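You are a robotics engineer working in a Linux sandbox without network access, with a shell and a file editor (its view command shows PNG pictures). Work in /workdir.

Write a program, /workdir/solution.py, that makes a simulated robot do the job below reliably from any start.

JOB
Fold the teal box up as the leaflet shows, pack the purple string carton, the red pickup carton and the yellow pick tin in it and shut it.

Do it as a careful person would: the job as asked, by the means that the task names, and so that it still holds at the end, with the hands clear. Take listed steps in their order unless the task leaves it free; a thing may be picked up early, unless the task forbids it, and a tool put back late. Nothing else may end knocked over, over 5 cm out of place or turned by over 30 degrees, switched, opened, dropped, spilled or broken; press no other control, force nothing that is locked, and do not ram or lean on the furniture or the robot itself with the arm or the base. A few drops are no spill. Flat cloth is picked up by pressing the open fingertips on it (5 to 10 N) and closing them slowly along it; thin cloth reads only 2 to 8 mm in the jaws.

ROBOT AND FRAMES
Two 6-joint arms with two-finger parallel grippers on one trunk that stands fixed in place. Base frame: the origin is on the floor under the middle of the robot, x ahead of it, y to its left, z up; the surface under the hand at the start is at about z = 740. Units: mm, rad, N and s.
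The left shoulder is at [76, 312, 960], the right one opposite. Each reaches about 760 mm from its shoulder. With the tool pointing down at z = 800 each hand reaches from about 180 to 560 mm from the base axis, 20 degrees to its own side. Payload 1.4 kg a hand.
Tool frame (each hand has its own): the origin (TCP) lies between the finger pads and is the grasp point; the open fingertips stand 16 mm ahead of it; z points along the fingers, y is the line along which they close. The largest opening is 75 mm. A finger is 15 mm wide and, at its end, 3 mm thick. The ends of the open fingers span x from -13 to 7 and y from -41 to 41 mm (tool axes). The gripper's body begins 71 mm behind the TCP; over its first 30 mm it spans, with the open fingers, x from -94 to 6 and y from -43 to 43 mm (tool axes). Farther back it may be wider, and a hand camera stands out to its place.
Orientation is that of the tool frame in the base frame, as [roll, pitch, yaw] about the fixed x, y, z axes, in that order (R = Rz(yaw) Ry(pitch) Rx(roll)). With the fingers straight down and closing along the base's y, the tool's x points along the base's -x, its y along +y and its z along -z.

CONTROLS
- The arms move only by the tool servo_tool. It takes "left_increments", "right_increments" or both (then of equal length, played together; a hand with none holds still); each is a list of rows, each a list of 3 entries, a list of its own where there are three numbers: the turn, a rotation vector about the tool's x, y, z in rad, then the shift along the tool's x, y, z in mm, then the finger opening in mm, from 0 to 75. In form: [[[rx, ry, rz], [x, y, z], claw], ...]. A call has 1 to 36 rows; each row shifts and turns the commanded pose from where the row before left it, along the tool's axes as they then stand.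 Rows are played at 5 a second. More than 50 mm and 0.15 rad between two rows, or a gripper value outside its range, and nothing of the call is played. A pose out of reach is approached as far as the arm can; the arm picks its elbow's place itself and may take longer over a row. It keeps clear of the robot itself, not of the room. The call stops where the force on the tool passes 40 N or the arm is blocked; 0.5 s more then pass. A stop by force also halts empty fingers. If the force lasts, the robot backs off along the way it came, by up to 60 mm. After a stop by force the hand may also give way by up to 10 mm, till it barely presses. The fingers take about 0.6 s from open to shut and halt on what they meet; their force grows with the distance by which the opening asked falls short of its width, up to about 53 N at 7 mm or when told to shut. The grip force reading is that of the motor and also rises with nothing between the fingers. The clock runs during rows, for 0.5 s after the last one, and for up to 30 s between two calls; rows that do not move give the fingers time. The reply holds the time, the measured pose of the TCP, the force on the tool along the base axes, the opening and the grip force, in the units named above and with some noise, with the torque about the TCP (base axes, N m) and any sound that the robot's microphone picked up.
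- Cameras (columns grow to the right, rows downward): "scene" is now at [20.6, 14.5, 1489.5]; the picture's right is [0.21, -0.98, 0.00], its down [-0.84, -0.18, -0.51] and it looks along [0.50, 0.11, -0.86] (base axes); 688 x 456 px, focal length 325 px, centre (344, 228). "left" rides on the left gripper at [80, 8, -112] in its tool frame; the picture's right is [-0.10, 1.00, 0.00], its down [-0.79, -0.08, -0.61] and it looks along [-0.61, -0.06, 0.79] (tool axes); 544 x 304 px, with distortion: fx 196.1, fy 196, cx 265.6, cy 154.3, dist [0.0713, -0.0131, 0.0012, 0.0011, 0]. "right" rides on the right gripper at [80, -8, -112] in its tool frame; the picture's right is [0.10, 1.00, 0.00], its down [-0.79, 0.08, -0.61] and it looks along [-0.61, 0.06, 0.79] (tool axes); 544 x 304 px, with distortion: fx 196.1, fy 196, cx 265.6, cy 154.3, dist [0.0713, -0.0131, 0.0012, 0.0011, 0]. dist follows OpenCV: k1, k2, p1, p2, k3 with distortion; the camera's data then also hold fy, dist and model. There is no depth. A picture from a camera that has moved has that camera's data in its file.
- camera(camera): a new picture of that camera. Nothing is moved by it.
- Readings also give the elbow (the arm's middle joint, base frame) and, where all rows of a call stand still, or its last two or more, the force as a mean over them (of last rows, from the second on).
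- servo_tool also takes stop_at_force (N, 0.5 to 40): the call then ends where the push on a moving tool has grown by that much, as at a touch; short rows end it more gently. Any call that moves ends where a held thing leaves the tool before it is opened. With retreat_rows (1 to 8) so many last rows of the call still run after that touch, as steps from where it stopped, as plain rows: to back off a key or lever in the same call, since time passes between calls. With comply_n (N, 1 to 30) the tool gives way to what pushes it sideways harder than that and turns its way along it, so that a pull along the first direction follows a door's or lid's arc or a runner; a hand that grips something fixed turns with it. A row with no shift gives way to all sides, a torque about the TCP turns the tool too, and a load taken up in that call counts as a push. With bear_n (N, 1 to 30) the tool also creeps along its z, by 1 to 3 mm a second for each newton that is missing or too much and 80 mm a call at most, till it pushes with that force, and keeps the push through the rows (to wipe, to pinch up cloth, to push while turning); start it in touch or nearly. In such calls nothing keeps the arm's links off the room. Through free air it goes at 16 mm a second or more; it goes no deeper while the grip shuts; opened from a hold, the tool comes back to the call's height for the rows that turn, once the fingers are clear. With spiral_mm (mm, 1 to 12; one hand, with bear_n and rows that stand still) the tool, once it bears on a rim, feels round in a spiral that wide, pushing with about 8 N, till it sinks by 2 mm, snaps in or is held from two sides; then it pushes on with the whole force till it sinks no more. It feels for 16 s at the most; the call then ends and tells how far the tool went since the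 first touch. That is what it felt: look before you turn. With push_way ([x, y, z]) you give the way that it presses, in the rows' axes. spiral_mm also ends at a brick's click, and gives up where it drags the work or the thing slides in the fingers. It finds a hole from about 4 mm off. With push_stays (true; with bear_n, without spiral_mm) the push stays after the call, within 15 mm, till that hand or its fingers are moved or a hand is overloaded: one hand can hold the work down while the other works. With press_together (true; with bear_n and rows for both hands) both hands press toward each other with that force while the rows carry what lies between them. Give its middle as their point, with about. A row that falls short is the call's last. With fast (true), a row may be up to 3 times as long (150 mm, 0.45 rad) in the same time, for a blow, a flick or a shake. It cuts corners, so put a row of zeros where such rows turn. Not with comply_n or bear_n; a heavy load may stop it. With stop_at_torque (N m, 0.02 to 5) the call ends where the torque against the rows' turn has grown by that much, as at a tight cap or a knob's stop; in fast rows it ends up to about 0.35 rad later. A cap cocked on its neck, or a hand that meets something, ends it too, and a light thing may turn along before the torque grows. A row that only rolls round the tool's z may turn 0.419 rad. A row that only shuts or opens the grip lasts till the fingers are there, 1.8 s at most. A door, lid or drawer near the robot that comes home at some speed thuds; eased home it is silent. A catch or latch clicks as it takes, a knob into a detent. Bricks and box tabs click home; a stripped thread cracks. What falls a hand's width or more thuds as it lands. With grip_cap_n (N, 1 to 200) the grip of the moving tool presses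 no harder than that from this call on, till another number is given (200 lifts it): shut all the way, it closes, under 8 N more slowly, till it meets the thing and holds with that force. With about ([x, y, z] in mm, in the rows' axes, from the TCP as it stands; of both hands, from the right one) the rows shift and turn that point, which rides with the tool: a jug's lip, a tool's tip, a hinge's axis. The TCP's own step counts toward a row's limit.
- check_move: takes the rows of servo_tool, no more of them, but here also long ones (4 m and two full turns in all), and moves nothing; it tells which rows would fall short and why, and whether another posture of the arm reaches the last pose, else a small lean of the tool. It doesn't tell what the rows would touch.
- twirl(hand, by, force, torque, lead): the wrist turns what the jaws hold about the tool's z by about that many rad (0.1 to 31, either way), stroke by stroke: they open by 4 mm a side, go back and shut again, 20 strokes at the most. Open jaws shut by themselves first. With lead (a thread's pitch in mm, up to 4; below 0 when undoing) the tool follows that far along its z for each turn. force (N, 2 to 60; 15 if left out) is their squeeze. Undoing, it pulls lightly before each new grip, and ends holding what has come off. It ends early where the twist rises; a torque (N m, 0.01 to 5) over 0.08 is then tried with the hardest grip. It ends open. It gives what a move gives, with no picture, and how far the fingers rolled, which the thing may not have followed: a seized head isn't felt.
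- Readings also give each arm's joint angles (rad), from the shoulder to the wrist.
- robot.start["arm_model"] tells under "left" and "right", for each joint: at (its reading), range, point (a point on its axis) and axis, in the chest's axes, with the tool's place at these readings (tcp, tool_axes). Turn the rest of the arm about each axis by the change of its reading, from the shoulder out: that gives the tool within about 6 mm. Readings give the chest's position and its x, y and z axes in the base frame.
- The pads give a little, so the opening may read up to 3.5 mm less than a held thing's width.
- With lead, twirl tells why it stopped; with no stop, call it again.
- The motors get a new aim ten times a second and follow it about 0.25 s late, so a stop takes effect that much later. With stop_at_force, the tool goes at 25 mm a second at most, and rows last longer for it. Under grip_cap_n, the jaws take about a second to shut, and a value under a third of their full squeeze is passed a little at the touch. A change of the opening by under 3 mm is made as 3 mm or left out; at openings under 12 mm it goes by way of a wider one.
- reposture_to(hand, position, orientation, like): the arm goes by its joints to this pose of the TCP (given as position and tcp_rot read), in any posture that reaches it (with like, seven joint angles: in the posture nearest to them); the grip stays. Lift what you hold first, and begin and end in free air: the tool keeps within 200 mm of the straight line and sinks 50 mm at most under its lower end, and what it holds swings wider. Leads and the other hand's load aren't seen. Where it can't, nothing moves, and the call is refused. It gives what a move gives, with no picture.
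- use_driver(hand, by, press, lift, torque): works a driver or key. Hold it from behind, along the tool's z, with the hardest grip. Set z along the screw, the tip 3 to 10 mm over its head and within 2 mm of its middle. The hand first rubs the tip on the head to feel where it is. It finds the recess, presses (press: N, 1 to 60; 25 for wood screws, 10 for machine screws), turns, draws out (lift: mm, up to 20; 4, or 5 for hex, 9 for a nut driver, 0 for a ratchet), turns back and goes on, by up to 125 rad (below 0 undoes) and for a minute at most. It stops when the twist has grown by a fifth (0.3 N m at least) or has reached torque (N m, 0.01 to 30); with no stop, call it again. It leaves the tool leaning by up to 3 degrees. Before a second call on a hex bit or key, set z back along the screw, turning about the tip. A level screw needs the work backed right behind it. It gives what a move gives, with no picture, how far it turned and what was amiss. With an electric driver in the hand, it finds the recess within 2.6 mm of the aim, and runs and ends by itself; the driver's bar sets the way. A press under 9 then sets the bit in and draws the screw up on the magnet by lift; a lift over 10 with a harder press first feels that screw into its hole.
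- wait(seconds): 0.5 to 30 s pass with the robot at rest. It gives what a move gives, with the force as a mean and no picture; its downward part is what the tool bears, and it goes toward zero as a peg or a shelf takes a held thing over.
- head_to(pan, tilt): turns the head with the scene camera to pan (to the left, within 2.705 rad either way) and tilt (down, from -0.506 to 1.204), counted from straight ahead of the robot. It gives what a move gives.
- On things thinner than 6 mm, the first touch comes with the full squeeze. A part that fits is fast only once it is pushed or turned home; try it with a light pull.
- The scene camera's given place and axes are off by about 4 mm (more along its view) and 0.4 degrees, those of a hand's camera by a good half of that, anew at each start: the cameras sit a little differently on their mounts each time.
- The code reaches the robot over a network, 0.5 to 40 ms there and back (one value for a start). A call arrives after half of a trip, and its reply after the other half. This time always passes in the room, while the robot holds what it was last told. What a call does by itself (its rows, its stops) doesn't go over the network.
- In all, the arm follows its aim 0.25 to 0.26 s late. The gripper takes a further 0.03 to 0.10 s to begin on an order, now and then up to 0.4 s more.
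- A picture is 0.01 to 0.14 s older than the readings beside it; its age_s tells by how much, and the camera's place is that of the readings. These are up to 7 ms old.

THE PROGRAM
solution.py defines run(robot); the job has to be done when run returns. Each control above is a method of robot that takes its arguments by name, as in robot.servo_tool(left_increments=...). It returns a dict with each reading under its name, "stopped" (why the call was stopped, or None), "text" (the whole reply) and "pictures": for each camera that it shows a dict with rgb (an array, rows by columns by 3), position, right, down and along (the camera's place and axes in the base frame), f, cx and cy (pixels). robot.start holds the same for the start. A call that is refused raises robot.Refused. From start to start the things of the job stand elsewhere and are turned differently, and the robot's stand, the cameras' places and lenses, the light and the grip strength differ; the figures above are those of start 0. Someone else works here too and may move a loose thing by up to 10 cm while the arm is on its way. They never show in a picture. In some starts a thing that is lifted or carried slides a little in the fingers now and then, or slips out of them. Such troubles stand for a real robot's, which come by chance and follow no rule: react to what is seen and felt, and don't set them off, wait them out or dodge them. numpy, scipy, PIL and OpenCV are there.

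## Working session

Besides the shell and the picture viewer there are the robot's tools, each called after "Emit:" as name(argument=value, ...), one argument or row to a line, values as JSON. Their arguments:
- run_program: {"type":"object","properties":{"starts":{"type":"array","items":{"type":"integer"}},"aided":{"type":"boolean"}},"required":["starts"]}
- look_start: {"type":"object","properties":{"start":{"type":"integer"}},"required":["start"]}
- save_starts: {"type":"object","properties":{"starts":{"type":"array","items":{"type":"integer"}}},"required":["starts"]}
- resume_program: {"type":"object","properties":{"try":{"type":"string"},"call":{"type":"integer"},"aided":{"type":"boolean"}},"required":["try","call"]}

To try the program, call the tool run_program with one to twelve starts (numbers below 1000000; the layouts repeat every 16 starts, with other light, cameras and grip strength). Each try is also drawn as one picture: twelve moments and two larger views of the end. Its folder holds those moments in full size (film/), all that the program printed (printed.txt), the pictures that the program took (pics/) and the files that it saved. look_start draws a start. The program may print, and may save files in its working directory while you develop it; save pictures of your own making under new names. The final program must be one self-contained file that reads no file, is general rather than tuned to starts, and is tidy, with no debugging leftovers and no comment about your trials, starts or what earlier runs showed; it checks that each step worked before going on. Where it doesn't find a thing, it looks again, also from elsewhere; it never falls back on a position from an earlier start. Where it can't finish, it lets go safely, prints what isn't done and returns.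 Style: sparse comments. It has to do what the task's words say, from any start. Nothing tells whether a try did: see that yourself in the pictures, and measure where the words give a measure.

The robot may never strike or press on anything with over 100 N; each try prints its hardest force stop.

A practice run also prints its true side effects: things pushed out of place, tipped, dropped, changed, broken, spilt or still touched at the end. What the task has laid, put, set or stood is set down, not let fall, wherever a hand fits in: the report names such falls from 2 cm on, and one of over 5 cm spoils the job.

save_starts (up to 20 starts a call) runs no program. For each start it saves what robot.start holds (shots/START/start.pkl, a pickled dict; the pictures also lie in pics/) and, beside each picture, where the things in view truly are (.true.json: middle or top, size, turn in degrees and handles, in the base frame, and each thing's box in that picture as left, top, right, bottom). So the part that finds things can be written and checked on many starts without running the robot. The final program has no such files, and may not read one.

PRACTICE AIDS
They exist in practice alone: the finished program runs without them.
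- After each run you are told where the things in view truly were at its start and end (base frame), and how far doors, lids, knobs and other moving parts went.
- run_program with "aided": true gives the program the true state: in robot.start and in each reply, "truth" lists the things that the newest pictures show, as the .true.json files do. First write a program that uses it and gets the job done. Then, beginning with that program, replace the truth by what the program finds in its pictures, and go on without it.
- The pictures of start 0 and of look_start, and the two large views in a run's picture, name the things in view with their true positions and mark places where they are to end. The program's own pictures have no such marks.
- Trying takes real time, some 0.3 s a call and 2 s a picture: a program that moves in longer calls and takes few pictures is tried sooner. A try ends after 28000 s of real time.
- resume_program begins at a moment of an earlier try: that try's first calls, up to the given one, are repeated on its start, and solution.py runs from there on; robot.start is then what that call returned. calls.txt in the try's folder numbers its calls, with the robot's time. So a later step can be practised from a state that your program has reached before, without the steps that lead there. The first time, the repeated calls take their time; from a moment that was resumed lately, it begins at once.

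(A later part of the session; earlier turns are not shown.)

Emit:
run_program(
  starts=[33,36,37,39,40,41,42,45],
  aided=true,
)

```text
start 33: the program ran to its end; ended at 1869 s after 697 calls; force stops 0; side effects: od strings was dropped, not set down; purple string carton was let fall 6 cm into its place; picture: runs/081_start33/film.png
truly, at the start (base frame, mm): teal box middle [424.0, -125.0, 741.0], turned -177.0 degrees; purple string carton middle [483.0, 184.0, 750.0], turned -95.0 degrees; teal box inside top [424.0, -127.0, 743.0], turned -177.0 degrees; red pickup carton middle [396.0, 186.0, 753.0], turned -102.0 degrees; yellow pick tin middle [656.0, 148.0, 749.0], turned -2.0 degrees; teal box right side middle [296.0, -132.0, 741.0], turned to -0.0 degrees (shut 90.0, open 0.0); teal box right front ear middle [290.0, -14.0, 741.0], turned to -0.0 degrees (shut 90.0, open 0.0); teal box right back ear middle [302.0, -249.0, 741.0], turned to 0.0 degrees (shut 90.0, open 0.0); teal box front wall middle [418.0, -7.0, 741.0], turned to -0.0 degrees (shut 90.0, open 0.0); teal box back wall middle [430.0, -243.0, 741.0], turned to -0.0 degrees (shut 90.0, open 0.0); teal box wall top middle [416.0, 23.0, 741.0], turned to -0.0 degrees (shut 90.0, open 0.0); teal box inner wall middle [415.0, 52.0, 741.0], turned to -0.0 degrees (shut 90.0, open 0.0); teal box left side middle [552.0, -118.0, 741.0], turned to 0.0 degrees (shut 90.0, open 0.0); teal box right lid wing middle [318.0, -366.0, 741.0], turned to 0.0 degrees (shut 90.0, open 0.0); teal box lid middle [436.0, -356.0, 741.0], turned to 0.0 degrees (shut 90.0, open 0.0); caddy middle [500.0, 440.0, 756.0], turned -90.0 degrees
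truly, at the end (base frame, mm): teal box middle [365.0, -313.0, 741.0], turned 164.0 degrees; purple string carton middle [383.0, -264.0, 753.0], turned -15.0 degrees; teal box inside top [365.0, -315.0, 743.0], turned 164.0 degrees; red pickup carton middle [396.0, 186.0, 753.0], turned -102.0 degrees; yellow pick tin middle [656.0, 148.0, 749.0], turned -2.0 degrees; teal box wall top middle [390.0, -228.0, 795.0], turned to 82.8 degrees (shut 90.0, open 0.0); teal box inner wall middle [389.0, -232.0, 769.0], turned to 96.4 degrees (shut 90.0, open 0.0); teal box front wall middle [391.0, -225.0, 768.0], turned to 89.5 degrees (shut 90.0, open 0.0); teal box right front ear middle [320.0, -208.0, 769.0], turned to 89.6 degrees (shut 90.0, open 0.0); teal box right side middle [267.0, -284.0, 768.0], turned to 88.8 degrees (shut 90.0, open 0.0); teal box right back ear middle [270.0, -379.0, 769.0], turned to 86.6 degrees (shut 90.0, open 0.0); teal box left side middle [463.0, -342.0, 768.0], turned to 88.8 degrees (shut 90.0, open 0.0); teal box left back ear middle [410.0, -420.0, 769.0], turned to 86.6 degrees (shut 90.0, open 0.0); teal box back wall middle [332.0, -426.0, 747.0], turned to 11.4 degrees (shut 90.0, open 0.0); teal box lid flap middle [280.0, -605.0, 840.0], turned to 67.2 degrees (shut 90.0, open 0.0); teal box right lid wing middle [211.0, -496.0, 805.0], turned to 90.1 degrees (shut 90.0, open 0.0)
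truly, parts that move: teal box right side turns from 90 (shut) to 0 (open) degrees: -0 at the start, -4.3 to 147.2 on the way, 88.8 at the end; teal box right front ear turns from 90 (shut) to 0 (open) degrees: -0 at the start, -26.8 to 149.1 on the way, 89.6 at the end; teal box right back ear turns from 90 (shut) to 0 (open) degrees: 0 at the start, -27.1 to 149.3 on the way, 86.6 at the end; teal box front wall turns from 90 (shut) to 0 (open) degrees: -0 at the start, -0.1 to 90.6 on the way, 89.5 at the end; teal box back wall turns from 90 (shut) to 0 (open) degrees: -0 at the start, -2 to 90.5 on the way, 11.4 at the end; teal box wall top turns from 90 (shut) to 0 (open) degrees: -0 at the start, -0 to 97.5 on the way, 82.8 at the end; teal box inner wall turns from 90 (shut) to 0 (open) degrees: -0 at the start, -0 to 108.8 on the way, 96.4 at the end; teal box left side turns from 90 (shut) to 0 (open) degrees: 0 at the start, 0 to 150.1 on the way, 88.8 at the end
gave up at pack the purple string carton the purple string carton cannot be laid ready

start 36: the program ran to its end; ended at 520 s after 206 calls; force stops 0; side effects: order box front is still touched; order box roll is still touched; order box inner is still touched; order box does not stay where it was left; picture: runs/081_start36/film.png
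truly, at the start (base frame, mm): teal box middle [490.0, -215.0, 741.0], turned 159.0 degrees; purple string carton middle [501.0, 70.0, 750.0], turned 39.0 degrees; teal box inside top [490.0, -217.0, 743.0], turned 159.0 degrees; red pickup carton middle [354.0, 7.0, 753.0], turned -75.0 degrees; yellow pick tin middle [645.0, 39.0, 749.0], turned 64.0 degrees; teal box right side middle [371.0, -169.0, 741.0], turned to 0.0 degrees (shut 90.0, open 0.0); teal box right back ear middle [328.0, -278.0, 741.0], turned to 0.0 degrees (shut 90.0, open 0.0); teal box right front ear middle [413.0, -59.0, 741.0], turned to -0.0 degrees (shut 90.0, open 0.0); teal box back wall middle [447.0, -325.0, 741.0], turned to -0.0 degrees (shut 90.0, open 0.0); teal box front wall middle [533.0, -105.0, 741.0], turned to -0.0 degrees (shut 90.0, open 0.0); teal box wall top middle [544.0, -77.0, 741.0], turned to -0.0 degrees (shut 90.0, open 0.0); teal box right lid wing middle [295.0, -391.0, 741.0], turned to 0.0 degrees (shut 90.0, open 0.0); teal box inner wall middle [555.0, -50.0, 741.0], turned to -0.0 degrees (shut 90.0, open 0.0); teal box lid middle [406.0, -431.0, 741.0], turned to 0.0 degrees (shut 90.0, open 0.0); teal box left side middle [610.0, -262.0, 741.0], turned to 0.0 degrees (shut 90.0, open 0.0); teal box left back ear middle [567.0, -371.0, 741.0], turned to 0.0 degrees (shut 90.0, open 0.0)
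truly, at the end (base frame, mm): teal box middle [309.0, 474.0, 937.0], turned -136.0 degrees; purple string carton middle [501.0, 70.0, 750.0], turned 39.0 degrees; teal box inside top [311.0, 472.0, 937.0], turned -136.0 degrees; red pickup carton middle [354.0, 7.0, 753.0], turned -75.0 degrees; yellow pick tin middle [645.0, 39.0, 749.0], turned 64.0 degrees; teal box front wall middle [253.0, 540.0, 997.0], turned to 65.7 degrees (shut 90.0, open 0.0); teal box inner wall middle [270.0, 525.0, 1019.0], turned to 118.8 degrees (shut 90.0, open 0.0); teal box wall top middle [254.0, 543.0, 1027.0], turned to -0.3 degrees (shut 90.0, open 0.0); teal box right front ear middle [211.0, 480.0, 1000.0], turned to 88.4 degrees (shut 90.0, open 0.0); teal box right side middle [245.0, 398.0, 970.0], turned to 90.5 degrees (shut 90.0, open 0.0); teal box left side middle [390.0, 538.0, 952.0], turned to 90.5 degrees (shut 90.0, open 0.0); teal box right back ear middle [321.0, 356.0, 934.0], turned to 86.5 degrees (shut 90.0, open 0.0); teal box left back ear middle [425.0, 455.0, 921.0], turned to 86.4 degrees (shut 90.0, open 0.0); teal box back wall middle [382.0, 392.0, 892.0], turned to -2.9 degrees (shut 90.0, open 0.0); teal box lid middle [449.0, 316.0, 842.0], turned to -1.5 degrees (shut 90.0, open 0.0); teal box right lid wing middle [366.0, 232.0, 852.0], turned to 0.2 degrees (shut 90.0, open 0.0)
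truly, parts that move: teal box right side turns from 90 (shut) to 0 (open) degrees: 0 at the start, -3.9 to 146.7 on the way, 90.5 at the end; teal box right back ear turns from 90 (shut) to 0 (open) degrees: 0 at the start, -27.9 to 148.9 on the way, 86.5 at the end; teal box right front ear turns from 90 (shut) to 0 (open) degrees: -0 at the start, -27.9 to 149.5 on the way, 88.4 at the end; teal box back wall turns from 90 (shut) to 0 (open) degrees: -0 at the start, -2.9 to 2.5 on the way, -2.9 at the end; teal box front wall turns from 90 (shut) to 0 (open) degrees: -0 at the start, -0.9 to 90.7 on the way, 65.7 at the end; teal box wall top turns from 90 (shut) to 0 (open) degrees: -0 at the start, -0.3 to 98 on the way, -0.3 at the end; teal box right lid wing turns from 90 (shut) to 0 (open) degrees: 0 at the start, 0 to 0.3 on the way, 0.2 at the end; teal box inner wall turns from 90 (shut) to 0 (open) degrees: -0 at the start, -0 to 118.8 on the way, 118.8 at the end
gave up at fold the front wall the box cannot be made out

start 37: the program ran to its end; ended at 592 s after 226 calls; force stops 0; side effects: order box front is still touched; order box inner is still touched; picture: runs/081_start37/film.png
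truly, at the start (base frame, mm): teal box middle [392.0, -227.0, 741.0], turned -180.0 degrees; purple string carton middle [423.0, 123.0, 750.0], turned -4.0 degrees; teal box inside top [392.0, -229.0, 743.0], turned -180.0 degrees; red pickup carton middle [362.0, 28.0, 753.0], turned 9.0 degrees; yellow pick tin middle [598.0, 86.0, 749.0], turned -66.0 degrees; teal box inner wall middle [392.0, -49.0, 741.0], turned to -0.0 degrees (shut 90.0, open 0.0); teal box right side middle [264.0, -227.0, 741.0], turned to 0.0 degrees (shut 90.0, open 0.0); teal box right front ear middle [264.0, -110.0, 741.0], turned to -0.0 degrees (shut 90.0, open 0.0); teal box wall top middle [392.0, -79.0, 741.0], turned to -0.0 degrees (shut 90.0, open 0.0); teal box front wall middle [392.0, -109.0, 741.0], turned to -0.0 degrees (shut 90.0, open 0.0); caddy middle [450.0, 290.0, 756.0], turned -90.0 degrees; teal box right back ear middle [264.0, -345.0, 741.0], turned to 0.0 degrees (shut 90.0, open 0.0); teal box back wall middle [392.0, -345.0, 741.0], turned to -0.0 degrees (shut 90.0, open 0.0); teal box left front ear middle [520.0, -109.0, 741.0], turned to -0.0 degrees (shut 90.0, open 0.0); teal box left side middle [520.0, -227.0, 741.0], turned to 0.0 degrees (shut 90.0, open 0.0); teal box right lid wing middle [275.0, -462.0, 741.0], turned to 0.0 degrees (shut 90.0, open 0.0)
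truly, at the end (base frame, mm): teal box middle [293.0, 475.0, 938.0], turned -137.0 degrees; purple string carton middle [423.0, 123.0, 750.0], turned -4.0 degrees; teal box inside top [294.0, 474.0, 938.0], turned -137.0 degrees; red pickup carton middle [362.0, 28.0, 753.0], turned 9.0 degrees; yellow pick tin middle [598.0, 86.0, 749.0], turned -66.0 degrees; teal box front wall middle [249.0, 548.0, 1002.0], turned to 62.4 degrees (shut 90.0, open 0.0); teal box inner wall middle [269.0, 534.0, 1022.0], turned to 104.5 degrees (shut 90.0, open 0.0); teal box wall top middle [254.0, 553.0, 1031.0], turned to 15.5 degrees (shut 90.0, open 0.0); teal box right front ear middle [207.0, 489.0, 1017.0], turned to 88.3 degrees (shut 90.0, open 0.0); teal box left front ear middle [308.0, 584.0, 980.0], turned to 88.3 degrees (shut 90.0, open 0.0); teal box right side middle [234.0, 404.0, 987.0], turned to 90.5 degrees (shut 90.0, open 0.0); teal box left side middle [377.0, 538.0, 935.0], turned to 90.5 degrees (shut 90.0, open 0.0); teal box right back ear middle [302.0, 358.0, 941.0], turned to 86.7 degrees (shut 90.0, open 0.0); teal box left back ear middle [403.0, 453.0, 904.0], turned to 87.0 degrees (shut 90.0, open 0.0); teal box back wall middle [355.0, 389.0, 887.0], turned to -0.6 degrees (shut 90.0, open 0.0); teal box lid middle [415.0, 306.0, 838.0], turned to -0.2 degrees (shut 90.0, open 0.0)
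truly, parts that move: teal box inner wall turns from 90 (shut) to 0 (open) degrees: -0 at the start, -0 to 104.5 on the way, 104.5 at the end; teal box right side turns from 90 (shut) to 0 (open) degrees: 0 at the start, -4.1 to 148.1 on the way, 90.5 at the end; teal box right front ear turns from 90 (shut) to 0 (open) degrees: -0 at the start, -33.5 to 148.3 on the way, 88.3 at the end; teal box wall top turns from 90 (shut) to 0 (open) degrees: -0 at the start, -0 to 97.7 on the way, 15.5 at the end; teal box front wall turns from 90 (shut) to 0 (open) degrees: -0 at the start, -3.4 to 90.6 on the way, 62.4 at the end; teal box right back ear turns from 90 (shut) to 0 (open) degrees: 0 at the start, -33.4 to 149.2 on the way, 86.7 at the end; teal box back wall turns from 90 (shut) to 0 (open) degrees: -0 at the start, -1.8 to 3.3 on the way, -0.6 at the end; teal box left front ear turns from 90 (shut) to 0 (open) degrees: -0 at the start, -35.8 to 149.1 on the way, 88.3 at the end
gave up at fold the front wall the box cannot be made out

start 39: the program ran to its end; ended at 1916 s after 718 calls; force stops 1, the hardest at 40 N; side effects: od pickup is still touched; od pickup was dropped, not set down; red pickup carton was let fall 5 cm into its place; picture: runs/081_start39/film.png
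truly, at the start (base frame, mm): teal box middle [412.0, -72.0, 741.0], turned 179.0 degrees; purple string carton middle [459.0, 192.0, 750.0], turned 60.0 degrees; teal box inside top [412.0, -74.0, 743.0], turned 179.0 degrees; red pickup carton middle [355.0, 230.0, 753.0], turned 75.0 degrees; yellow pick tin middle [587.0, 153.0, 749.0], turned -84.0 degrees; teal box right side middle [283.0, -71.0, 741.0], turned to 0.0 degrees (shut 90.0, open 0.0); teal box right front ear middle [285.0, 47.0, 741.0], turned to -0.0 degrees (shut 90.0, open 0.0); teal box right back ear middle [283.0, -188.0, 741.0], turned to 0.0 degrees (shut 90.0, open 0.0); teal box inner wall middle [413.0, 106.0, 741.0], turned to -0.0 degrees (shut 90.0, open 0.0); teal box front wall middle [413.0, 46.0, 741.0], turned to -0.0 degrees (shut 90.0, open 0.0); teal box wall top middle [413.0, 76.0, 741.0], turned to -0.0 degrees (shut 90.0, open 0.0); teal box back wall middle [411.0, -190.0, 741.0], turned to -0.0 degrees (shut 90.0, open 0.0); teal box right lid wing middle [292.0, -306.0, 741.0], turned to 0.0 degrees (shut 90.0, open 0.0); caddy middle [450.0, 440.0, 756.0], turned -90.0 degrees; teal box left side middle [540.0, -73.0, 741.0], turned to 0.0 degrees (shut 90.0, open 0.0); teal box left front ear middle [541.0, 44.0, 741.0], turned to -0.0 degrees (shut 90.0, open 0.0)
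truly, at the end (base frame, mm): teal box middle [456.0, -249.0, 741.0], turned 131.0 degrees; purple string carton middle [418.0, -281.0, 753.0], turned -49.0 degrees; teal box inside top [454.0, -250.0, 743.0], turned 131.0 degrees; red pickup carton middle [491.0, -210.0, 756.0], turned -50.0 degrees; yellow pick tin middle [587.0, 153.0, 749.0], turned -84.0 degrees; teal box inner wall middle [519.0, -193.0, 769.0], turned to 94.6 degrees (shut 90.0, open 0.0); teal box wall top middle [522.0, -191.0, 795.0], turned to 84.5 degrees (shut 90.0, open 0.0); teal box front wall middle [525.0, -189.0, 768.0], turned to 89.5 degrees (shut 90.0, open 0.0); teal box left front ear middle [570.0, -246.0, 769.0], turned to 89.6 degrees (shut 90.0, open 0.0); teal box right side middle [389.0, -172.0, 768.0], turned to 88.9 degrees (shut 90.0, open 0.0); teal box left side middle [523.0, -326.0, 768.0], turned to 88.9 degrees (shut 90.0, open 0.0); teal box right back ear middle [340.0, -253.0, 769.0], turned to 87.0 degrees (shut 90.0, open 0.0); teal box left back ear middle [436.0, -363.0, 769.0], turned to 86.7 degrees (shut 90.0, open 0.0); teal box back wall middle [367.0, -326.0, 746.0], turned to 10.7 degrees (shut 90.0, open 0.0); teal box lid flap middle [225.0, -450.0, 835.0], turned to 68.2 degrees (shut 90.0, open 0.0); teal box left lid wing middle [353.0, -467.0, 803.0], turned to 91.3 degrees (shut 90.0, open 0.0)
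truly, parts that move: teal box right side turns from 90 (shut) to 0 (open) degrees: 0 at the start, -4.4 to 146.8 on the way, 88.9 at the end; teal box right front ear turns from 90 (shut) to 0 (open) degrees: -0 at the start, -27.9 to 148.7 on the way, 89.6 at the end; teal box right back ear turns from 90 (shut) to 0 (open) degrees: 0 at the start, -27.9 to 149.4 on the way, 87 at the end; teal box inner wall turns from 90 (shut) to 0 (open) degrees: -0 at the start, -0 to 108.8 on the way, 94.6 at the end; teal box front wall turns from 90 (shut) to 0 (open) degrees: -0 at the start, -1 to 90.6 on the way, 89.5 at the end; teal box wall top turns from 90 (shut) to 0 (open) degrees: -0 at the start, -0 to 97.4 on the way, 84.5 at the end; teal box back wall turns from 90 (shut) to 0 (open) degrees: -0 at the start, -2 to 90.5 on the way, 10.7 at the end; teal box right lid wing turns from 90 (shut) to 0 (open) degrees: 0 at the start, 0 to 152.6 on the way, 90.4 at the end
gave up at pack the red pickup carton the red pickup carton is not in the jaws

start 40: the program ran to its end; ended at 889 s after 370 calls; force stops 0; side effects: od strings on the floor; od strings was dropped, not set down; purple string carton was let fall 79 cm into its place; picture: runs/081_start40/film.png
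truly, at the start (base frame, mm): teal box middle [491.0, -193.0, 741.0], turned -165.0 degrees; purple string carton middle [517.0, 121.0, 750.0], turned -96.0 degrees; teal box inside top [492.0, -195.0, 743.0], turned -165.0 degrees; red pickup carton middle [403.0, 125.0, 753.0], turned -91.0 degrees; yellow pick tin middle [664.0, 6.0, 749.0], turned 178.0 degrees; teal box right side middle [368.0, -227.0, 741.0], turned to 0.0 degrees (shut 90.0, open 0.0); teal box right front ear middle [337.0, -114.0, 741.0], turned to -0.0 degrees (shut 90.0, open 0.0); teal box right back ear middle [399.0, -341.0, 741.0], turned to 0.0 degrees (shut 90.0, open 0.0); teal box front wall middle [460.0, -79.0, 741.0], turned to -0.0 degrees (shut 90.0, open 0.0); teal box back wall middle [523.0, -307.0, 741.0], turned to -0.0 degrees (shut 90.0, open 0.0); teal box wall top middle [452.0, -50.0, 741.0], turned to -0.0 degrees (shut 90.0, open 0.0); teal box inner wall middle [444.0, -22.0, 741.0], turned to -0.0 degrees (shut 90.0, open 0.0); teal box right lid wing middle [440.0, -451.0, 741.0], turned to 0.0 degrees (shut 90.0, open 0.0); caddy middle [550.0, 340.0, 756.0], turned -90.0 degrees; teal box left side middle [615.0, -159.0, 741.0], turned to 0.0 degrees (shut 90.0, open 0.0); teal box lid middle [553.0, -416.0, 741.0], turned to 0.0 degrees (shut 90.0, open 0.0)
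truly, at the end (base frame, mm): teal box middle [428.0, -119.0, 741.0], turned 160.0 degrees; teal box inside top [427.0, -121.0, 743.0], turned 160.0 degrees; red pickup carton middle [403.0, 125.0, 753.0], turned -91.0 degrees; yellow pick tin middle [664.0, 6.0, 749.0], turned 178.0 degrees; teal box lid flap middle [324.0, -402.0, 845.0], turned to 67.1 degrees (shut 90.0, open 0.0); teal box right lid wing middle [262.0, -290.0, 808.0], turned to 90.7 degrees (shut 90.0, open 0.0); teal box lid middle [351.0, -328.0, 787.0], turned to 12.9 degrees (shut 90.0, open 0.0); teal box left lid wing middle [444.0, -357.0, 808.0], turned to 91.0 degrees (shut 90.0, open 0.0); teal box back wall middle [387.0, -230.0, 747.0], turned to 11.3 degrees (shut 90.0, open 0.0); teal box right back ear middle [329.0, -179.0, 768.0], turned to 87.1 degrees (shut 90.0, open 0.0); teal box left back ear middle [464.0, -229.0, 768.0], turned to 86.7 degrees (shut 90.0, open 0.0); caddy middle [550.0, 340.0, 756.0], turned -90.0 degrees
truly, parts that move: teal box right side turns from 90 (shut) to 0 (open) degrees: 0 at the start, -4 to 147.4 on the way, 90 at the end; teal box right front ear turns from 90 (shut) to 0 (open) degrees: -0 at the start, -27.3 to 149.2 on the way, 89.6 at the end; teal box right back ear turns from 90 (shut) to 0 (open) degrees: 0 at the start, -27.6 to 149.1 on the way, 87.1 at the end; teal box front wall turns from 90 (shut) to 0 (open) degrees: -0 at the start, -1.5 to 90.6 on the way, 89.5 at the end; teal box back wall turns from 90 (shut) to 0 (open) degrees: -0 at the start, -1.9 to 90.5 on the way, 11.3 at the end; teal box wall top turns from 90 (shut) to 0 (open) degrees: -0 at the start, -0 to 98.1 on the way, 87.5 at the end; teal box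 inner wall turns from 90 (shut) to 0 (open) degrees: -0 at the start, -0 to 109.7 on the way, 91.7 at the end; teal box right lid wing turns from 90 (shut) to 0 (open) degrees: 0 at the start, 0 to 152.9 on the way, 90.7 at the end
gave up at pack the purple string carton the purple string carton is not to be seen

start 41: the program ran to its end; ended at 747 s after 321 calls; force stops 0; side effects: order box is still touched; order box inner is still touched; picture: runs/081_start41/film.png
truly, at the start (base frame, mm): teal box middle [497.0, -84.0, 741.0], turned 176.0 degrees; purple string carton middle [506.0, 246.0, 750.0], turned -82.0 degrees; teal box inside top [497.0, -86.0, 743.0], turned 176.0 degrees; red pickup carton middle [345.0, 164.0, 753.0], turned -68.0 degrees; yellow pick tin middle [597.0, 203.0, 749.0], turned 107.0 degrees; teal box right side middle [369.0, -76.0, 741.0], turned to 0.0 degrees (shut 90.0, open 0.0); teal box right back ear middle [362.0, -194.0, 741.0], turned to 0.0 degrees (shut 90.0, open 0.0); teal box right front ear middle [377.0, 41.0, 741.0], turned to -0.0 degrees (shut 90.0, open 0.0); teal box right lid wing middle [365.0, -311.0, 741.0], turned to 0.0 degrees (shut 90.0, open 0.0); teal box back wall middle [490.0, -203.0, 741.0], turned to -0.0 degrees (shut 90.0, open 0.0); caddy middle [500.0, 440.0, 756.0], turned -90.0 degrees; teal box front wall middle [505.0, 34.0, 741.0], turned to -0.0 degrees (shut 90.0, open 0.0); teal box wall top middle [507.0, 63.0, 741.0], turned to -0.0 degrees (shut 90.0, open 0.0); teal box lid middle [483.0, -315.0, 741.0], turned to 0.0 degrees (shut 90.0, open 0.0); teal box inner wall middle [508.0, 93.0, 741.0], turned to -0.0 degrees (shut 90.0, open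 0.0); teal box left side middle [625.0, -92.0, 741.0], turned to 0.0 degrees (shut 90.0, open 0.0)
truly, at the end (base frame, mm): teal box middle [369.0, -244.0, 741.0], turned -175.0 degrees; purple string carton middle [506.0, 246.0, 750.0], turned -82.0 degrees; teal box inside top [369.0, -246.0, 743.0], turned -175.0 degrees; yellow pick tin middle [597.0, 203.0, 749.0], turned 107.0 degrees; teal box inner wall middle [362.0, -160.0, 794.0], turned to 23.5 degrees (shut 90.0, open 0.0); teal box wall top middle [360.0, -131.0, 790.0], turned to 88.5 degrees (shut 90.0, open 0.0); teal box front wall middle [361.0, -140.0, 765.0], turned to 61.8 degrees (shut 90.0, open 0.0); teal box right front ear middle [289.0, -171.0, 768.0], turned to 107.4 degrees (shut 90.0, open 0.0); teal box left side middle [471.0, -236.0, 768.0], turned to 89.5 degrees (shut 90.0, open 0.0); teal box left back ear middle [449.0, -328.0, 768.0], turned to 86.6 degrees (shut 90.0, open 0.0); teal box left front ear middle [436.0, -158.0, 768.0], turned to 105.5 degrees (shut 90.0, open 0.0); teal box back wall middle [379.0, -362.0, 741.0], turned to 0.1 degrees (shut 90.0, open 0.0); teal box right back ear middle [304.0, -340.0, 768.0], turned to 86.9 degrees (shut 90.0, open 0.0); teal box right side middle [268.0, -253.0, 768.0], turned to 89.1 degrees (shut 90.0, open 0.0); teal box lid middle [389.0, -475.0, 742.0], turned to -0.1 degrees (shut 90.0, open 0.0); teal box left lid wing middle [506.0, -468.0, 742.0], turned to 0.9 degrees (shut 90.0, open 0.0)
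truly, parts that move: teal box right side turns from 90 (shut) to 0 (open) degrees: 0 at the start, -4.3 to 146.9 on the way, 89.1 at the end; teal box right back ear turns from 90 (shut) to 0 (open) degrees: 0 at the start, -26 to 149.5 on the way, 86.9 at the end; teal box right front ear turns from 90 (shut) to 0 (open) degrees: -0 at the start, -25.7 to 148.8 on the way, 107.4 at the end; teal box right lid wing turns from 90 (shut) to 0 (open) degrees: 0 at the start, 0 to 0.1 on the way, 0 at the end; teal box back wall turns from 90 (shut) to 0 (open) degrees: -0 at the start, -1.3 to 4.1 on the way, 0.1 at the end; teal box front wall turns from 90 (shut) to 0 (open) degrees: -0 at the start, -1.3 to 90.6 on the way, 61.8 at the end; teal box wall top turns from 90 (shut) to 0 (open) degrees: -0 at the start, -0 to 97.9 on the way, 88.5 at the end; teal box lid turns from 90 (shut) to 0 (open) degrees: 0 at the start, -0.4 to 2.2 on the way, -0.1 at the end
gave up at fold the front wall the left hand has missed the card

start 42: the program ran to its end; ended at 685 s after 305 calls; force stops 0; side effects: order box is still touched; order box inner is still touched; picture: runs/081_start42/film.png
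truly, at the start (base frame, mm): teal box middle [467.0, -91.0, 741.0], turned 157.0 degrees; purple string carton middle [458.0, 285.0, 750.0], turned 90.0 degrees; teal box inside top [466.0, -92.0, 743.0], turned 157.0 degrees; red pickup carton middle [363.0, 221.0, 753.0], turned -100.0 degrees; yellow pick tin middle [609.0, 233.0, 749.0], turned 47.0 degrees; teal box right side middle [349.0, -40.0, 741.0], turned to 0.0 degrees (shut 90.0, open 0.0); teal box right back ear middle [303.0, -148.0, 741.0], turned to 0.0 degrees (shut 90.0, open 0.0); teal box right front ear middle [395.0, 68.0, 741.0], turned to -0.0 degrees (shut 90.0, open 0.0); teal box back wall middle [420.0, -199.0, 741.0], turned to -0.0 degrees (shut 90.0, open 0.0); teal box right lid wing middle [266.0, -260.0, 741.0], turned to 0.0 degrees (shut 90.0, open 0.0); teal box front wall middle [513.0, 18.0, 741.0], turned to -0.0 degrees (shut 90.0, open 0.0); teal box inner wall middle [537.0, 73.0, 741.0], turned to -0.0 degrees (shut 90.0, open 0.0); teal box wall top middle [525.0, 46.0, 741.0], turned to -0.0 degrees (shut 90.0, open 0.0); teal box lid middle [376.0, -303.0, 741.0], turned to -0.0 degrees (shut 90.0, open 0.0); teal box left side middle [585.0, -141.0, 741.0], turned to 0.0 degrees (shut 90.0, open 0.0); teal box left back ear middle [538.0, -249.0, 741.0], turned to 0.0 degrees (shut 90.0, open 0.0)
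truly, at the end (base frame, mm): teal box middle [361.0, -292.0, 741.0], turned -175.0 degrees; purple string carton middle [458.0, 285.0, 750.0], turned 90.0 degrees; teal box inside top [361.0, -294.0, 743.0], turned -175.0 degrees; red pickup carton middle [363.0, 221.0, 753.0], turned -100.0 degrees; yellow pick tin middle [609.0, 233.0, 749.0], turned 47.0 degrees; teal box inner wall middle [354.0, -206.0, 794.0], turned to 13.0 degrees (shut 90.0, open 0.0); teal box wall top middle [351.0, -178.0, 789.0], turned to 97.2 degrees (shut 90.0, open 0.0); teal box front wall middle [352.0, -187.0, 765.0], turned to 60.0 degrees (shut 90.0, open 0.0); teal box right front ear middle [281.0, -215.0, 768.0], turned to 99.0 degrees (shut 90.0, open 0.0); teal box left back ear middle [441.0, -375.0, 768.0], turned to 86.6 degrees (shut 90.0, open 0.0); teal box left side middle [462.0, -283.0, 768.0], turned to 89.9 degrees (shut 90.0, open 0.0); teal box left front ear middle [426.0, -202.0, 768.0], turned to 97.2 degrees (shut 90.0, open 0.0); teal box back wall middle [371.0, -410.0, 742.0], turned to 0.4 degrees (shut 90.0, open 0.0); teal box right back ear middle [296.0, -388.0, 768.0], turned to 86.9 degrees (shut 90.0, open 0.0); teal box right side middle [260.0, -301.0, 768.0], turned to 89.3 degrees (shut 90.0, open 0.0); teal box lid middle [381.0, -522.0, 741.0], turned to -1.1 degrees (shut 90.0, open 0.0)
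truly, parts that move: teal box right side turns from 90 (shut) to 0 (open) degrees: 0 at the start, -4.5 to 147.7 on the way, 89.3 at the end; teal box right back ear turns from 90 (shut) to 0 (open) degrees: 0 at the start, -31.4 to 149.6 on the way, 86.9 at the end; teal box right front ear turns from 90 (shut) to 0 (open) degrees: -0 at the start, -31.5 to 148.6 on the way, 99 at the end; teal box back wall turns from 90 (shut) to 0 (open) degrees: -0 at the start, -1.9 to 1.5 on the way, 0.4 at the end; teal box right lid wing turns from 90 (shut) to 0 (open) degrees: 0 at the start, -1.3 to 0 on the way, -0 at the end; teal box front wall turns from 90 (shut) to 0 (open) degrees: -0 at the start, -0.8 to 90.6 on the way, 60 at the end; teal box inner wall turns from 90 (shut) to 0 (open) degrees: -0 at the start, -0 to 16.7 on the way, 13 at the end; teal box wall top turns from 90 (shut) to 0 (open) degrees: -0 at the start, -0 to 100.8 on the way, 97.2 at the end
gave up at fold the front wall the left hand has missed the card

start 45: the program ran to its end; ended at 672 s after 292 calls; force stops 0; side effects: order box is still touched; order box inner is still touched; picture: runs/081_start45/film.png
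truly, at the start (base frame, mm): teal box middle [426.0, -109.0, 741.0], turned 176.0 degrees; purple string carton middle [493.0, 240.0, 750.0], turned 107.0 degrees; teal box inside top [426.0, -111.0, 743.0], turned 176.0 degrees; red pickup carton middle [368.0, 161.0, 753.0], turned 169.0 degrees; yellow pick tin middle [606.0, 185.0, 749.0], turned 130.0 degrees; teal box right side middle [298.0, -100.0, 741.0], turned to 0.0 degrees (shut 90.0, open 0.0); teal box right front ear middle [307.0, 17.0, 741.0], turned to -0.0 degrees (shut 90.0, open 0.0); teal box right back ear middle [291.0, -218.0, 741.0], turned to 0.0 degrees (shut 90.0, open 0.0); teal box inner wall middle [439.0, 68.0, 741.0], turned to -0.0 degrees (shut 90.0, open 0.0); teal box front wall middle [435.0, 9.0, 741.0], turned to -0.0 degrees (shut 90.0, open 0.0); teal box wall top middle [437.0, 39.0, 741.0], turned to -0.0 degrees (shut 90.0, open 0.0); teal box back wall middle [418.0, -227.0, 741.0], turned to -0.0 degrees (shut 90.0, open 0.0); teal box left side middle [554.0, -118.0, 741.0], turned to 0.0 degrees (shut 90.0, open 0.0); teal box right lid wing middle [293.0, -335.0, 741.0], turned to 0.0 degrees (shut 90.0, open 0.0); teal box left front ear middle [562.0, -1.0, 741.0], turned to -0.0 degrees (shut 90.0, open 0.0); teal box lid middle [410.0, -340.0, 741.0], turned to 0.0 degrees (shut 90.0, open 0.0)
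truly, at the end (base frame, mm): teal box middle [374.0, -251.0, 741.0], turned -176.0 degrees; purple string carton middle [493.0, 240.0, 750.0], turned 107.0 degrees; teal box inside top [374.0, -253.0, 743.0], turned -176.0 degrees; yellow pick tin middle [606.0, 185.0, 749.0], turned 130.0 degrees; teal box inner wall middle [369.0, -173.0, 794.0], turned to 32.1 degrees (shut 90.0, open 0.0); teal box wall top middle [367.0, -145.0, 793.0], turned to 80.4 degrees (shut 90.0, open 0.0); teal box front wall middle [367.0, -151.0, 767.0], turned to 69.6 degrees (shut 90.0, open 0.0); teal box right front ear middle [296.0, -171.0, 768.0], turned to 95.0 degrees (shut 90.0, open 0.0); teal box left back ear middle [452.0, -336.0, 768.0], turned to 86.3 degrees (shut 90.0, open 0.0); teal box left side middle [475.0, -245.0, 768.0], turned to 90.2 degrees (shut 90.0, open 0.0); teal box back wall middle [382.0, -369.0, 741.0], turned to 0.1 degrees (shut 90.0, open 0.0); teal box left front ear middle [440.0, -160.0, 768.0], turned to 93.1 degrees (shut 90.0, open 0.0); teal box right back ear middle [308.0, -346.0, 768.0], turned to 86.6 degrees (shut 90.0, open 0.0); teal box right side middle [273.0, -258.0, 768.0], turned to 90.3 degrees (shut 90.0, open 0.0); teal box lid middle [389.0, -482.0, 741.0], turned to -0.1 degrees (shut 90.0, open 0.0); teal box left lid wing middle [507.0, -478.0, 742.0], turned to 0.5 degrees (shut 90.0, open 0.0)
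truly, parts that move: teal box right side turns from 90 (shut) to 0 (open) degrees: 0 at the start, -4.1 to 146.8 on the way, 90.3 at the end; teal box right front ear turns from 90 (shut) to 0 (open) degrees: -0 at the start, -25.4 to 148.8 on the way, 95 at the end; teal box right back ear turns from 90 (shut) to 0 (open) degrees: 0 at the start, -25.8 to 149.3 on the way, 86.6 at the end; teal box inner wall turns from 90 (shut) to 0 (open) degrees: -0 at the start, -0 to 39.8 on the way, 32.1 at the end; teal box front wall turns from 90 (shut) to 0 (open) degrees: -0 at the start, -1 to 90.6 on the way, 69.6 at the end; teal box wall top turns from 90 (shut) to 0 (open) degrees: -0 at the start, -0 to 84.2 on the way, 80.4 at the end; teal box back wall turns from 90 (shut) to 0 (open) degrees: -0 at the start, -1.2 to 1.7 on the way, 0.1 at the end; teal box left side turns from 90 (shut) to 0 (open) degrees: 0 at the start, -0.1 to 149.5 on the way, 90.2 at the end
gave up at fold the front wall the left hand has missed the card
```

```bash
cd /workdir; for d in $(ls -d runs/* | tail -8); do echo "== $d"; grep -E "SETBACK|GAVE|END|Traceback|Error" $d/log.txt | cut -c1-250; done
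```

```text
== runs/081_start33
  SETBACK Setback('the purple string carton is not in the jaws') ['pack', 'pack', 'lay_ready', 'transfer', 'require'] T[[378. -96. 741.] -17 tilt 0] fs=89 ns=89 ffe=90 nfe=90 fbe=87 nbe=87 fw=90 wt=83 iw=97 bw=12 lid=11 flap=67 fwg=91 nwg=90
  SETBACK Setback('the purple string carton is not in the jaws') ['pack', 'pack', 'lay_ready', 'transfer', 'require'] T[[ 369. -141.  741.] -16 tilt 0] fs=89 ns=89 ffe=90 nfe=90 fbe=87 nbe=87 fw=90 wt=83 iw=96 bw=12 lid=11 flap=67 fwg=91 nwg=90
  SETBACK Setback('the purple string carton is not in the jaws') ['pack', 'pack', 'lay_ready', 'transfer', 'require'] T[[ 366. -173.  741.] -16 tilt 0] fs=89 ns=89 ffe=90 nfe=90 fbe=87 nbe=87 fw=90 wt=83 iw=96 bw=11 lid=11 flap=67 fwg=91 nwg=90
  SETBACK Setback('the purple string carton is not in the jaws') ['pack', 'pack', 'lay_ready', 'transfer', 'require'] T[[ 365. -205.  741.] -16 tilt 0] fs=89 ns=89 ffe=90 nfe=90 fbe=87 nbe=87 fw=90 wt=83 iw=96 bw=11 lid=11 flap=67 fwg=91 nwg=90
  SETBACK Setback('the purple string carton cannot be laid ready') ['pack', 'pack', 'lay_ready'] T[[ 365. -313.  741.] -16 tilt 0] fs=89 ns=89 ffe=90 nfe=90 fbe=87 nbe=87 fw=90 wt=83 iw=96 bw=11 lid=11 flap=67 fwg=91 nwg=90
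GAVE UP the purple string carton cannot be laid ready
== runs/081_start36
  SETBACK Setback('injected at 15') ['fold_front_wall', 'bear'] T[[ 398. -253.  741.] -4 tilt 0] fs=90 ns=90 ffe=90 nfe=90 fbe=87 nbe=87 fw=88 wt=87 iw=69
GAVE UP the box cannot be made out
== runs/081_start37
  SETBACK Setback('injected at 17') ['fold_front_wall', 'bear'] T[[ 407. -235.  741.] -10 tilt 0] fs=90 ns=90 ffe=90 nfe=90 fbe=88 nbe=87 fw=89 wt=90 iw=67
GAVE UP the box cannot be made out
== runs/081_start39
  SETBACK Setback('the far wing springs back too far') ['fold_wing', 'require'] T[[ 435. -127.  742.] -55 tilt 0] fs=89 ns=89 ffe=90 nfe=90 fbe=87 nbe=87 fw=90 wt=84 iw=96 bw=40 lid=12 fwg=86
  SETBACK Setback('the red pickup carton is not to be seen') ['pack', 'drop', 'lay_ready', 'examine', 'examine', 'require'] T[[ 415. -153.  741.] -27 tilt 0] fs=89 ns=89 ffe=90 nfe=90 fbe=87 nbe=87 fw=90 wt=84 iw=96 bw=12 lid=11 flap=68 fwg=92 nwg=91
  SETBACK Setback('the red pickup carton is not to be seen') ['pack', 'pack', 'lay_ready', 'examine', 'examine', 'require'] T[[ 415. -153.  741.] -27 tilt 0] fs=89 ns=89 ffe=90 nfe=90 fbe=87 nbe=87 fw=90 wt=84 iw=96 bw=12 lid=11 flap=68 fwg=92 nwg=91
  SETBACK Setback('the red pickup carton is not in the jaws') ['pack', 'pack', 'lay_ready', 'transfer', 'require'] T[[ 440. -217.  741.] -44 tilt 0] fs=89 ns=89 ffe=90 nfe=90 fbe=87 nbe=87 fw=90 wt=84 iw=95 bw=12 lid=10 flap=68 fwg=91 nwg=90
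  SETBACK Setback('the red pickup carton is not in the jaws') ['pack', 'pack', 'lay_ready', 'transfer', 'require'] T[[ 453. -248.  741.] -48 tilt 0] fs=89 ns=89 ffe=90 nfe=90 fbe=87 nbe=87 fw=90 wt=84 iw=95 bw=11 lid=10 flap=68 fwg=91 nwg=90
  SETBACK Setback('the red pickup carton is not in the jaws') ['pack', 'pack', 'lay_ready', 'transfer', 'require'] T[[ 456. -249.  741.] -49 tilt 0] fs=89 ns=89 ffe=90 nfe=90 fbe=87 nbe=87 fw=90 wt=84 iw=95 bw=11 lid=10 flap=68 fwg=91 nwg=90
GAVE UP the red pickup carton is not in the jaws
== runs/081_start40
  SETBACK Setback('injected at 3') ['fold_front_wall', 'bear'] T[[ 398. -234.  741.] -1 tilt 0] fs=86 ns=86 ffe=86 nfe=87 fbe=87 nbe=87 fw=25 wt=49 iw=7
  SETBACK Setback('the purple string carton is not to be seen') ['pack', 'drop', 'lay_ready', 'examine', 'examine', 'require'] T[[ 428. -119.  741.] -20 tilt 0] fs=90 ns=90 ffe=90 nfe=90 fbe=87 nbe=87 fw=90 wt=88 iw=92 bw=11 lid=13 flap=67 fwg=91 nwg
  SETBACK Setback('the purple string carton is not to be seen') ['pack', 'pack', 'lay_ready', 'examine', 'examine', 'require'] T[[ 428. -119.  741.] -20 tilt 0] fs=90 ns=90 ffe=90 nfe=90 fbe=87 nbe=87 fw=90 wt=88 iw=92 bw=11 lid=13 flap=67 fwg=91 nwg
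  SETBACK Setback('the purple string carton is not to be seen') ['pack', 'pack', 'lay_ready', 'examine', 'examine', 'require'] T[[ 428. -119.  741.] -20 tilt 0] fs=90 ns=90 ffe=90 nfe=90 fbe=87 nbe=87 fw=90 wt=88 iw=92 bw=11 lid=13 flap=67 fwg=91 nwg
  SETBACK Setback('the purple string carton is not to be seen') ['pack', 'pack', 'lay_ready', 'examine', 'examine', 'require'] T[[ 428. -119.  741.] -20 tilt 0] fs=90 ns=90 ffe=90 nfe=90 fbe=87 nbe=87 fw=90 wt=88 iw=92 bw=11 lid=13 flap=67 fwg=91 nwg
  SETBACK Setback('the purple string carton is not to be seen') ['pack', 'pack', 'lay_ready', 'examine', 'examine', 'require'] T[[ 428. -119.  741.] -20 tilt 0] fs=90 ns=90 ffe=90 nfe=90 fbe=87 nbe=87 fw=90 wt=88 iw=92 bw=11 lid=13 flap=67 fwg=91 nwg
GAVE UP the purple string carton is not to be seen
== runs/081_start41
  SETBACK Setback('a pose is out of reach of the right arm') ['raise_side', 'go', 'go'] T[[ 441. -171.  763.] 1 tilt 8] fs=3 ns=26 fw=9 wt=11 iw=16 bw=4
  SETBACK Setback('injected at 9') ['fold_front_wall', 'bear'] T[[ 386. -241.  741.] 1 tilt 0] fs=90 ns=90 ffe=90 nfe=90 fbe=87 nbe=87 fw=90 wt=98 iw=32
  SETBACK Setback('the left hand has missed the card') ['fold_front_wall', 'check_grip', 'require'] T[[ 378. -249.  741.] 3 tilt 0] fs=90 ns=90 ffe=97 nfe=99 fbe=87 nbe=87 fw=70 wt=82 iw=30
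  SETBACK Setback('the left hand has missed the card') ['fold_front_wall', 'check_grip', 'require'] T[[ 373. -248.  741.] 4 tilt 0] fs=90 ns=89 ffe=100 nfe=103 fbe=87 nbe=87 fw=65 wt=87 iw=24
  SETBACK Setback('the left hand has missed the card') ['fold_front_wall', 'check_grip', 'require'] T[[ 371. -246.  741.] 5 tilt 0] fs=90 ns=89 ffe=101 nfe=104 fbe=87 nbe=87 fw=64 wt=87 iw=24
  SETBACK Setback('the left hand has missed the card') ['fold_front_wall', 'check_grip', 'require'] T[[ 369. -244.  741.] 5 tilt 0] fs=90 ns=89 ffe=106 nfe=107 fbe=87 nbe=87 fw=62 wt=88 iw=24
GAVE UP the left hand has missed the card
== runs/081_start42
  SETBACK Setback('injected at 7') ['fold_front_wall', 'bear'] T[[ 378. -233.  741.] 0 tilt 0] fs=88 ns=88 ffe=94 nfe=94 fbe=87 nbe=87 fw=91 wt=75 iw=12
  SETBACK Setback('the left hand has missed the card') ['fold_front_wall', 'check_grip', 'require'] T[[ 370. -285.  741.] 1 tilt 0] fs=90 ns=90 ffe=96 nfe=96 fbe=87 nbe=87 fw=74 wt=91 iw=16
  SETBACK Setback('the left hand has missed the card') ['fold_front_wall', 'check_grip', 'require'] T[[ 364. -287.  741.] 4 tilt 0] fs=90 ns=90 ffe=94 nfe=97 fbe=87 nbe=87 fw=61 wt=97 iw=13
  SETBACK Setback('the left hand has missed the card') ['fold_front_wall', 'check_grip', 'require'] T[[ 363. -289.  741.] 4 tilt 0] fs=90 ns=89 ffe=97 nfe=100 fbe=87 nbe=87 fw=62 wt=97 iw=13
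  SETBACK Setback('the left hand has missed the card') ['fold_front_wall', 'check_grip', 'require'] T[[ 361. -292.  741.] 5 tilt 0] fs=90 ns=89 ffe=97 nfe=99 fbe=87 nbe=87 fw=60 wt=97 iw=13
GAVE UP the left hand has missed the card
== runs/081_start45
  SETBACK Setback('injected at 7') ['fold_front_wall', 'bear'] T[[ 385. -236.  741.] 0 tilt 0] fs=87 ns=87 ffe=95 nfe=95 fbe=87 nbe=87 fw=91 wt=73 iw=26
  SETBACK Setback('the left hand has missed the card') ['fold_front_wall', 'check_grip', 'require'] T[[ 381. -254.  741.] 1 tilt 0] fs=90 ns=90 ffe=93 nfe=94 fbe=87 nbe=87 fw=74 wt=80 iw=32
  SETBACK Setback('the left hand has missed the card') ['fold_front_wall', 'check_grip', 'require'] T[[ 378. -254.  741.] 2 tilt 0] fs=90 ns=90 ffe=90 nfe=93 fbe=86 nbe=87 fw=74 wt=79 iw=34
  SETBACK Setback('the left hand has missed the card') ['fold_front_wall', 'check_grip', 'require'] T[[ 374. -253.  741.] 3 tilt 0] fs=90 ns=90 ffe=92 nfe=95 fbe=86 nbe=87 fw=70 wt=80 iw=33
  SETBACK Setback('the left hand has missed the card') ['fold_front_wall', 'check_grip', 'require'] T[[ 374. -251.  741.] 4 tilt 0] fs=90 ns=90 ffe=93 nfe=95 fbe=86 nbe=87 fw=70 wt=80 iw=32
GAVE UP the left hand has missed the card
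```

```bash
cd /workdir; awk '/STEP 14/,0' runs/081_start45/log.txt | grep -v "left the tool" | sed -E 's/err \[[^]]*\] //; s/fold_front_wall/f/' | cut -c1-150 | head -48 | tail -42
```

```text
    448 f l [ -1.5 138.5   9.9] F [0.6 3.7 0.5] w 16.9
    449 f l [ -1.9 138.5  12.5] F [-0.7  4.1  4.4] w 3.1
    452 f l [ -2.7 143.7   3.9] F [ 0.2  3.2 10.3] w 2.3
    461 f l [ -2.5 117.6  54. ] F [ 6.6 -3.2 -2.8] w 2.1
    463 f l [ -0.9 126.6  36.2] F [ 1.7 -2.2  0.4] w 74.9
    465 f l [  0.7 114.4  42.2] F [-2.1  2.1 -3.2] w 74.9
    465 f r [ 17.5 -41.8   2.8] F [ 4.2 -2.1 13. ] w 0.0
    468 f l [-4.2 67.6 82.4] F [-1.9  8.   0. ] w 74.9
    470 f l [-6.  73.9 68.3] F [-0.8  6.2  1. ] w 44.7
    471 f l [-7.5 70.1 55.2] F [-0.3  5.2  2. ] w 42.1
    473 f l [-8.6 69.7 42.8] F [1.2 4.9 5.3] w 41.9
  SETBACK Setback('injected at 7') ['f', 'bear'] T[[ 385. -236.  741.] 0 tilt 0] fs=87 ns=87 ffe=95 nfe=95 fbe=87 nbe=87 fw=91 wt=73 iw=26
  RECOVER
    474 let_go r [ 16.5 -35.2   7.9] F [1.  0.3 0.5] w 21.8
    475 let_go r [ 17.6 -59.6 108.1] F [-0.9  0.6 -2.3] w 22.1
    479 let_go l [-8.6 62.7 43.3] F [ 2.5 -1.5  0.2] w 63.7
    480 let_go l [-23.5 104.  139.1] F [ 5.9 -4.3  0.1] w 63.7
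  look #49 485s trust 0.44 [ 375.3 -234.4   -0.7] roll -0 fw=74 | T[[ 381. -254.  742.] 1 tilt 0] fs=87 ns=87 ffe=87 nfe=87 fbe=87 nbe=87 fw=51 wt=47 
  choose f worth 0.16 room 0.20
    490 begin r [ 22.8 -38.6  12.4] F [-2.8 -0.3  3. ] w 0.0
    492 f r [ 17.4 -41.5   2.5] F [-2.  -0.6 13.2] w 0.0
    498 f l [ -1.3 113.6  43.4] F [-0.3  0.7  1.9] w 74.9
    498 f r [ 17.2 -39.3   2.9] F [ 0.1 -2.6 12.1] w 0.0
    501 f l [ -7.6  51.2 105.2] F [-1.   2.9  1. ] w 74.9
    502 f l [-7.9 53.3 97.8] F [-2.5  2.8  1.7] w 44.7
    504 f l [-7.7 42.9 79.7] F [-1.8  3.5  4.1] w 44.5
    505 f l [-7.6 38.5 70.1] F [0.1 1.1 6.3] w 41.1
    507 f l [-8.4 38.1 64.5] F [-6.   7.5 10.4] w 37.7
    508 f l [-7.9 38.8 62. ] F [-2.   3.4 11.2] w 32.2
    509 f l [-7.  40.6 59.3] F [-2.4  4.7 12.2] w 26.0
    510 f l [-5.5 42.7 57.6] F [-2.1  4.1 12.5] w 19.8
    512 f l [-5.5 41.7 57.2] F [-3.1  1.1 12. ] w 22.4
    513 f l [-5.5 39.8 57. ] F [-4.3  3.  13.5] w 26.0
    514 f l [-4.6 39.5 58.2] F [-3.4  2.3 10. ] w 26.0
    515 f l [-4.9 37.7 57.9] F [-3.3  2.1 12. ] w 29.9
    517 f l [-5.9 37.8 56.5] F [-3.   0.8 16.3] w 29.9
    518 f l [-4.2 37.3 58. ] F [-2.8 -2.5 10.9] w 29.9
    520 f l [-3.7 40.1 57.4] F [-2.3 -2.7 10.8] w 21.6
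    521 f l [-2.8 42.9 56.4] F [-2.3 -3.1 10.6] w 13.5
    522 f l [-2.  47.1 54.1] F [-1.2 -1.9  9.6] w 0.0
  SETBACK Setback('the left hand has missed the card') ['f', 'check_grip', 'require'] T[[ 381. -254.  741.] 1 tilt 0] fs=90 ns=90 ffe=93 nfe=94 fbe=87
  RECOVER
```

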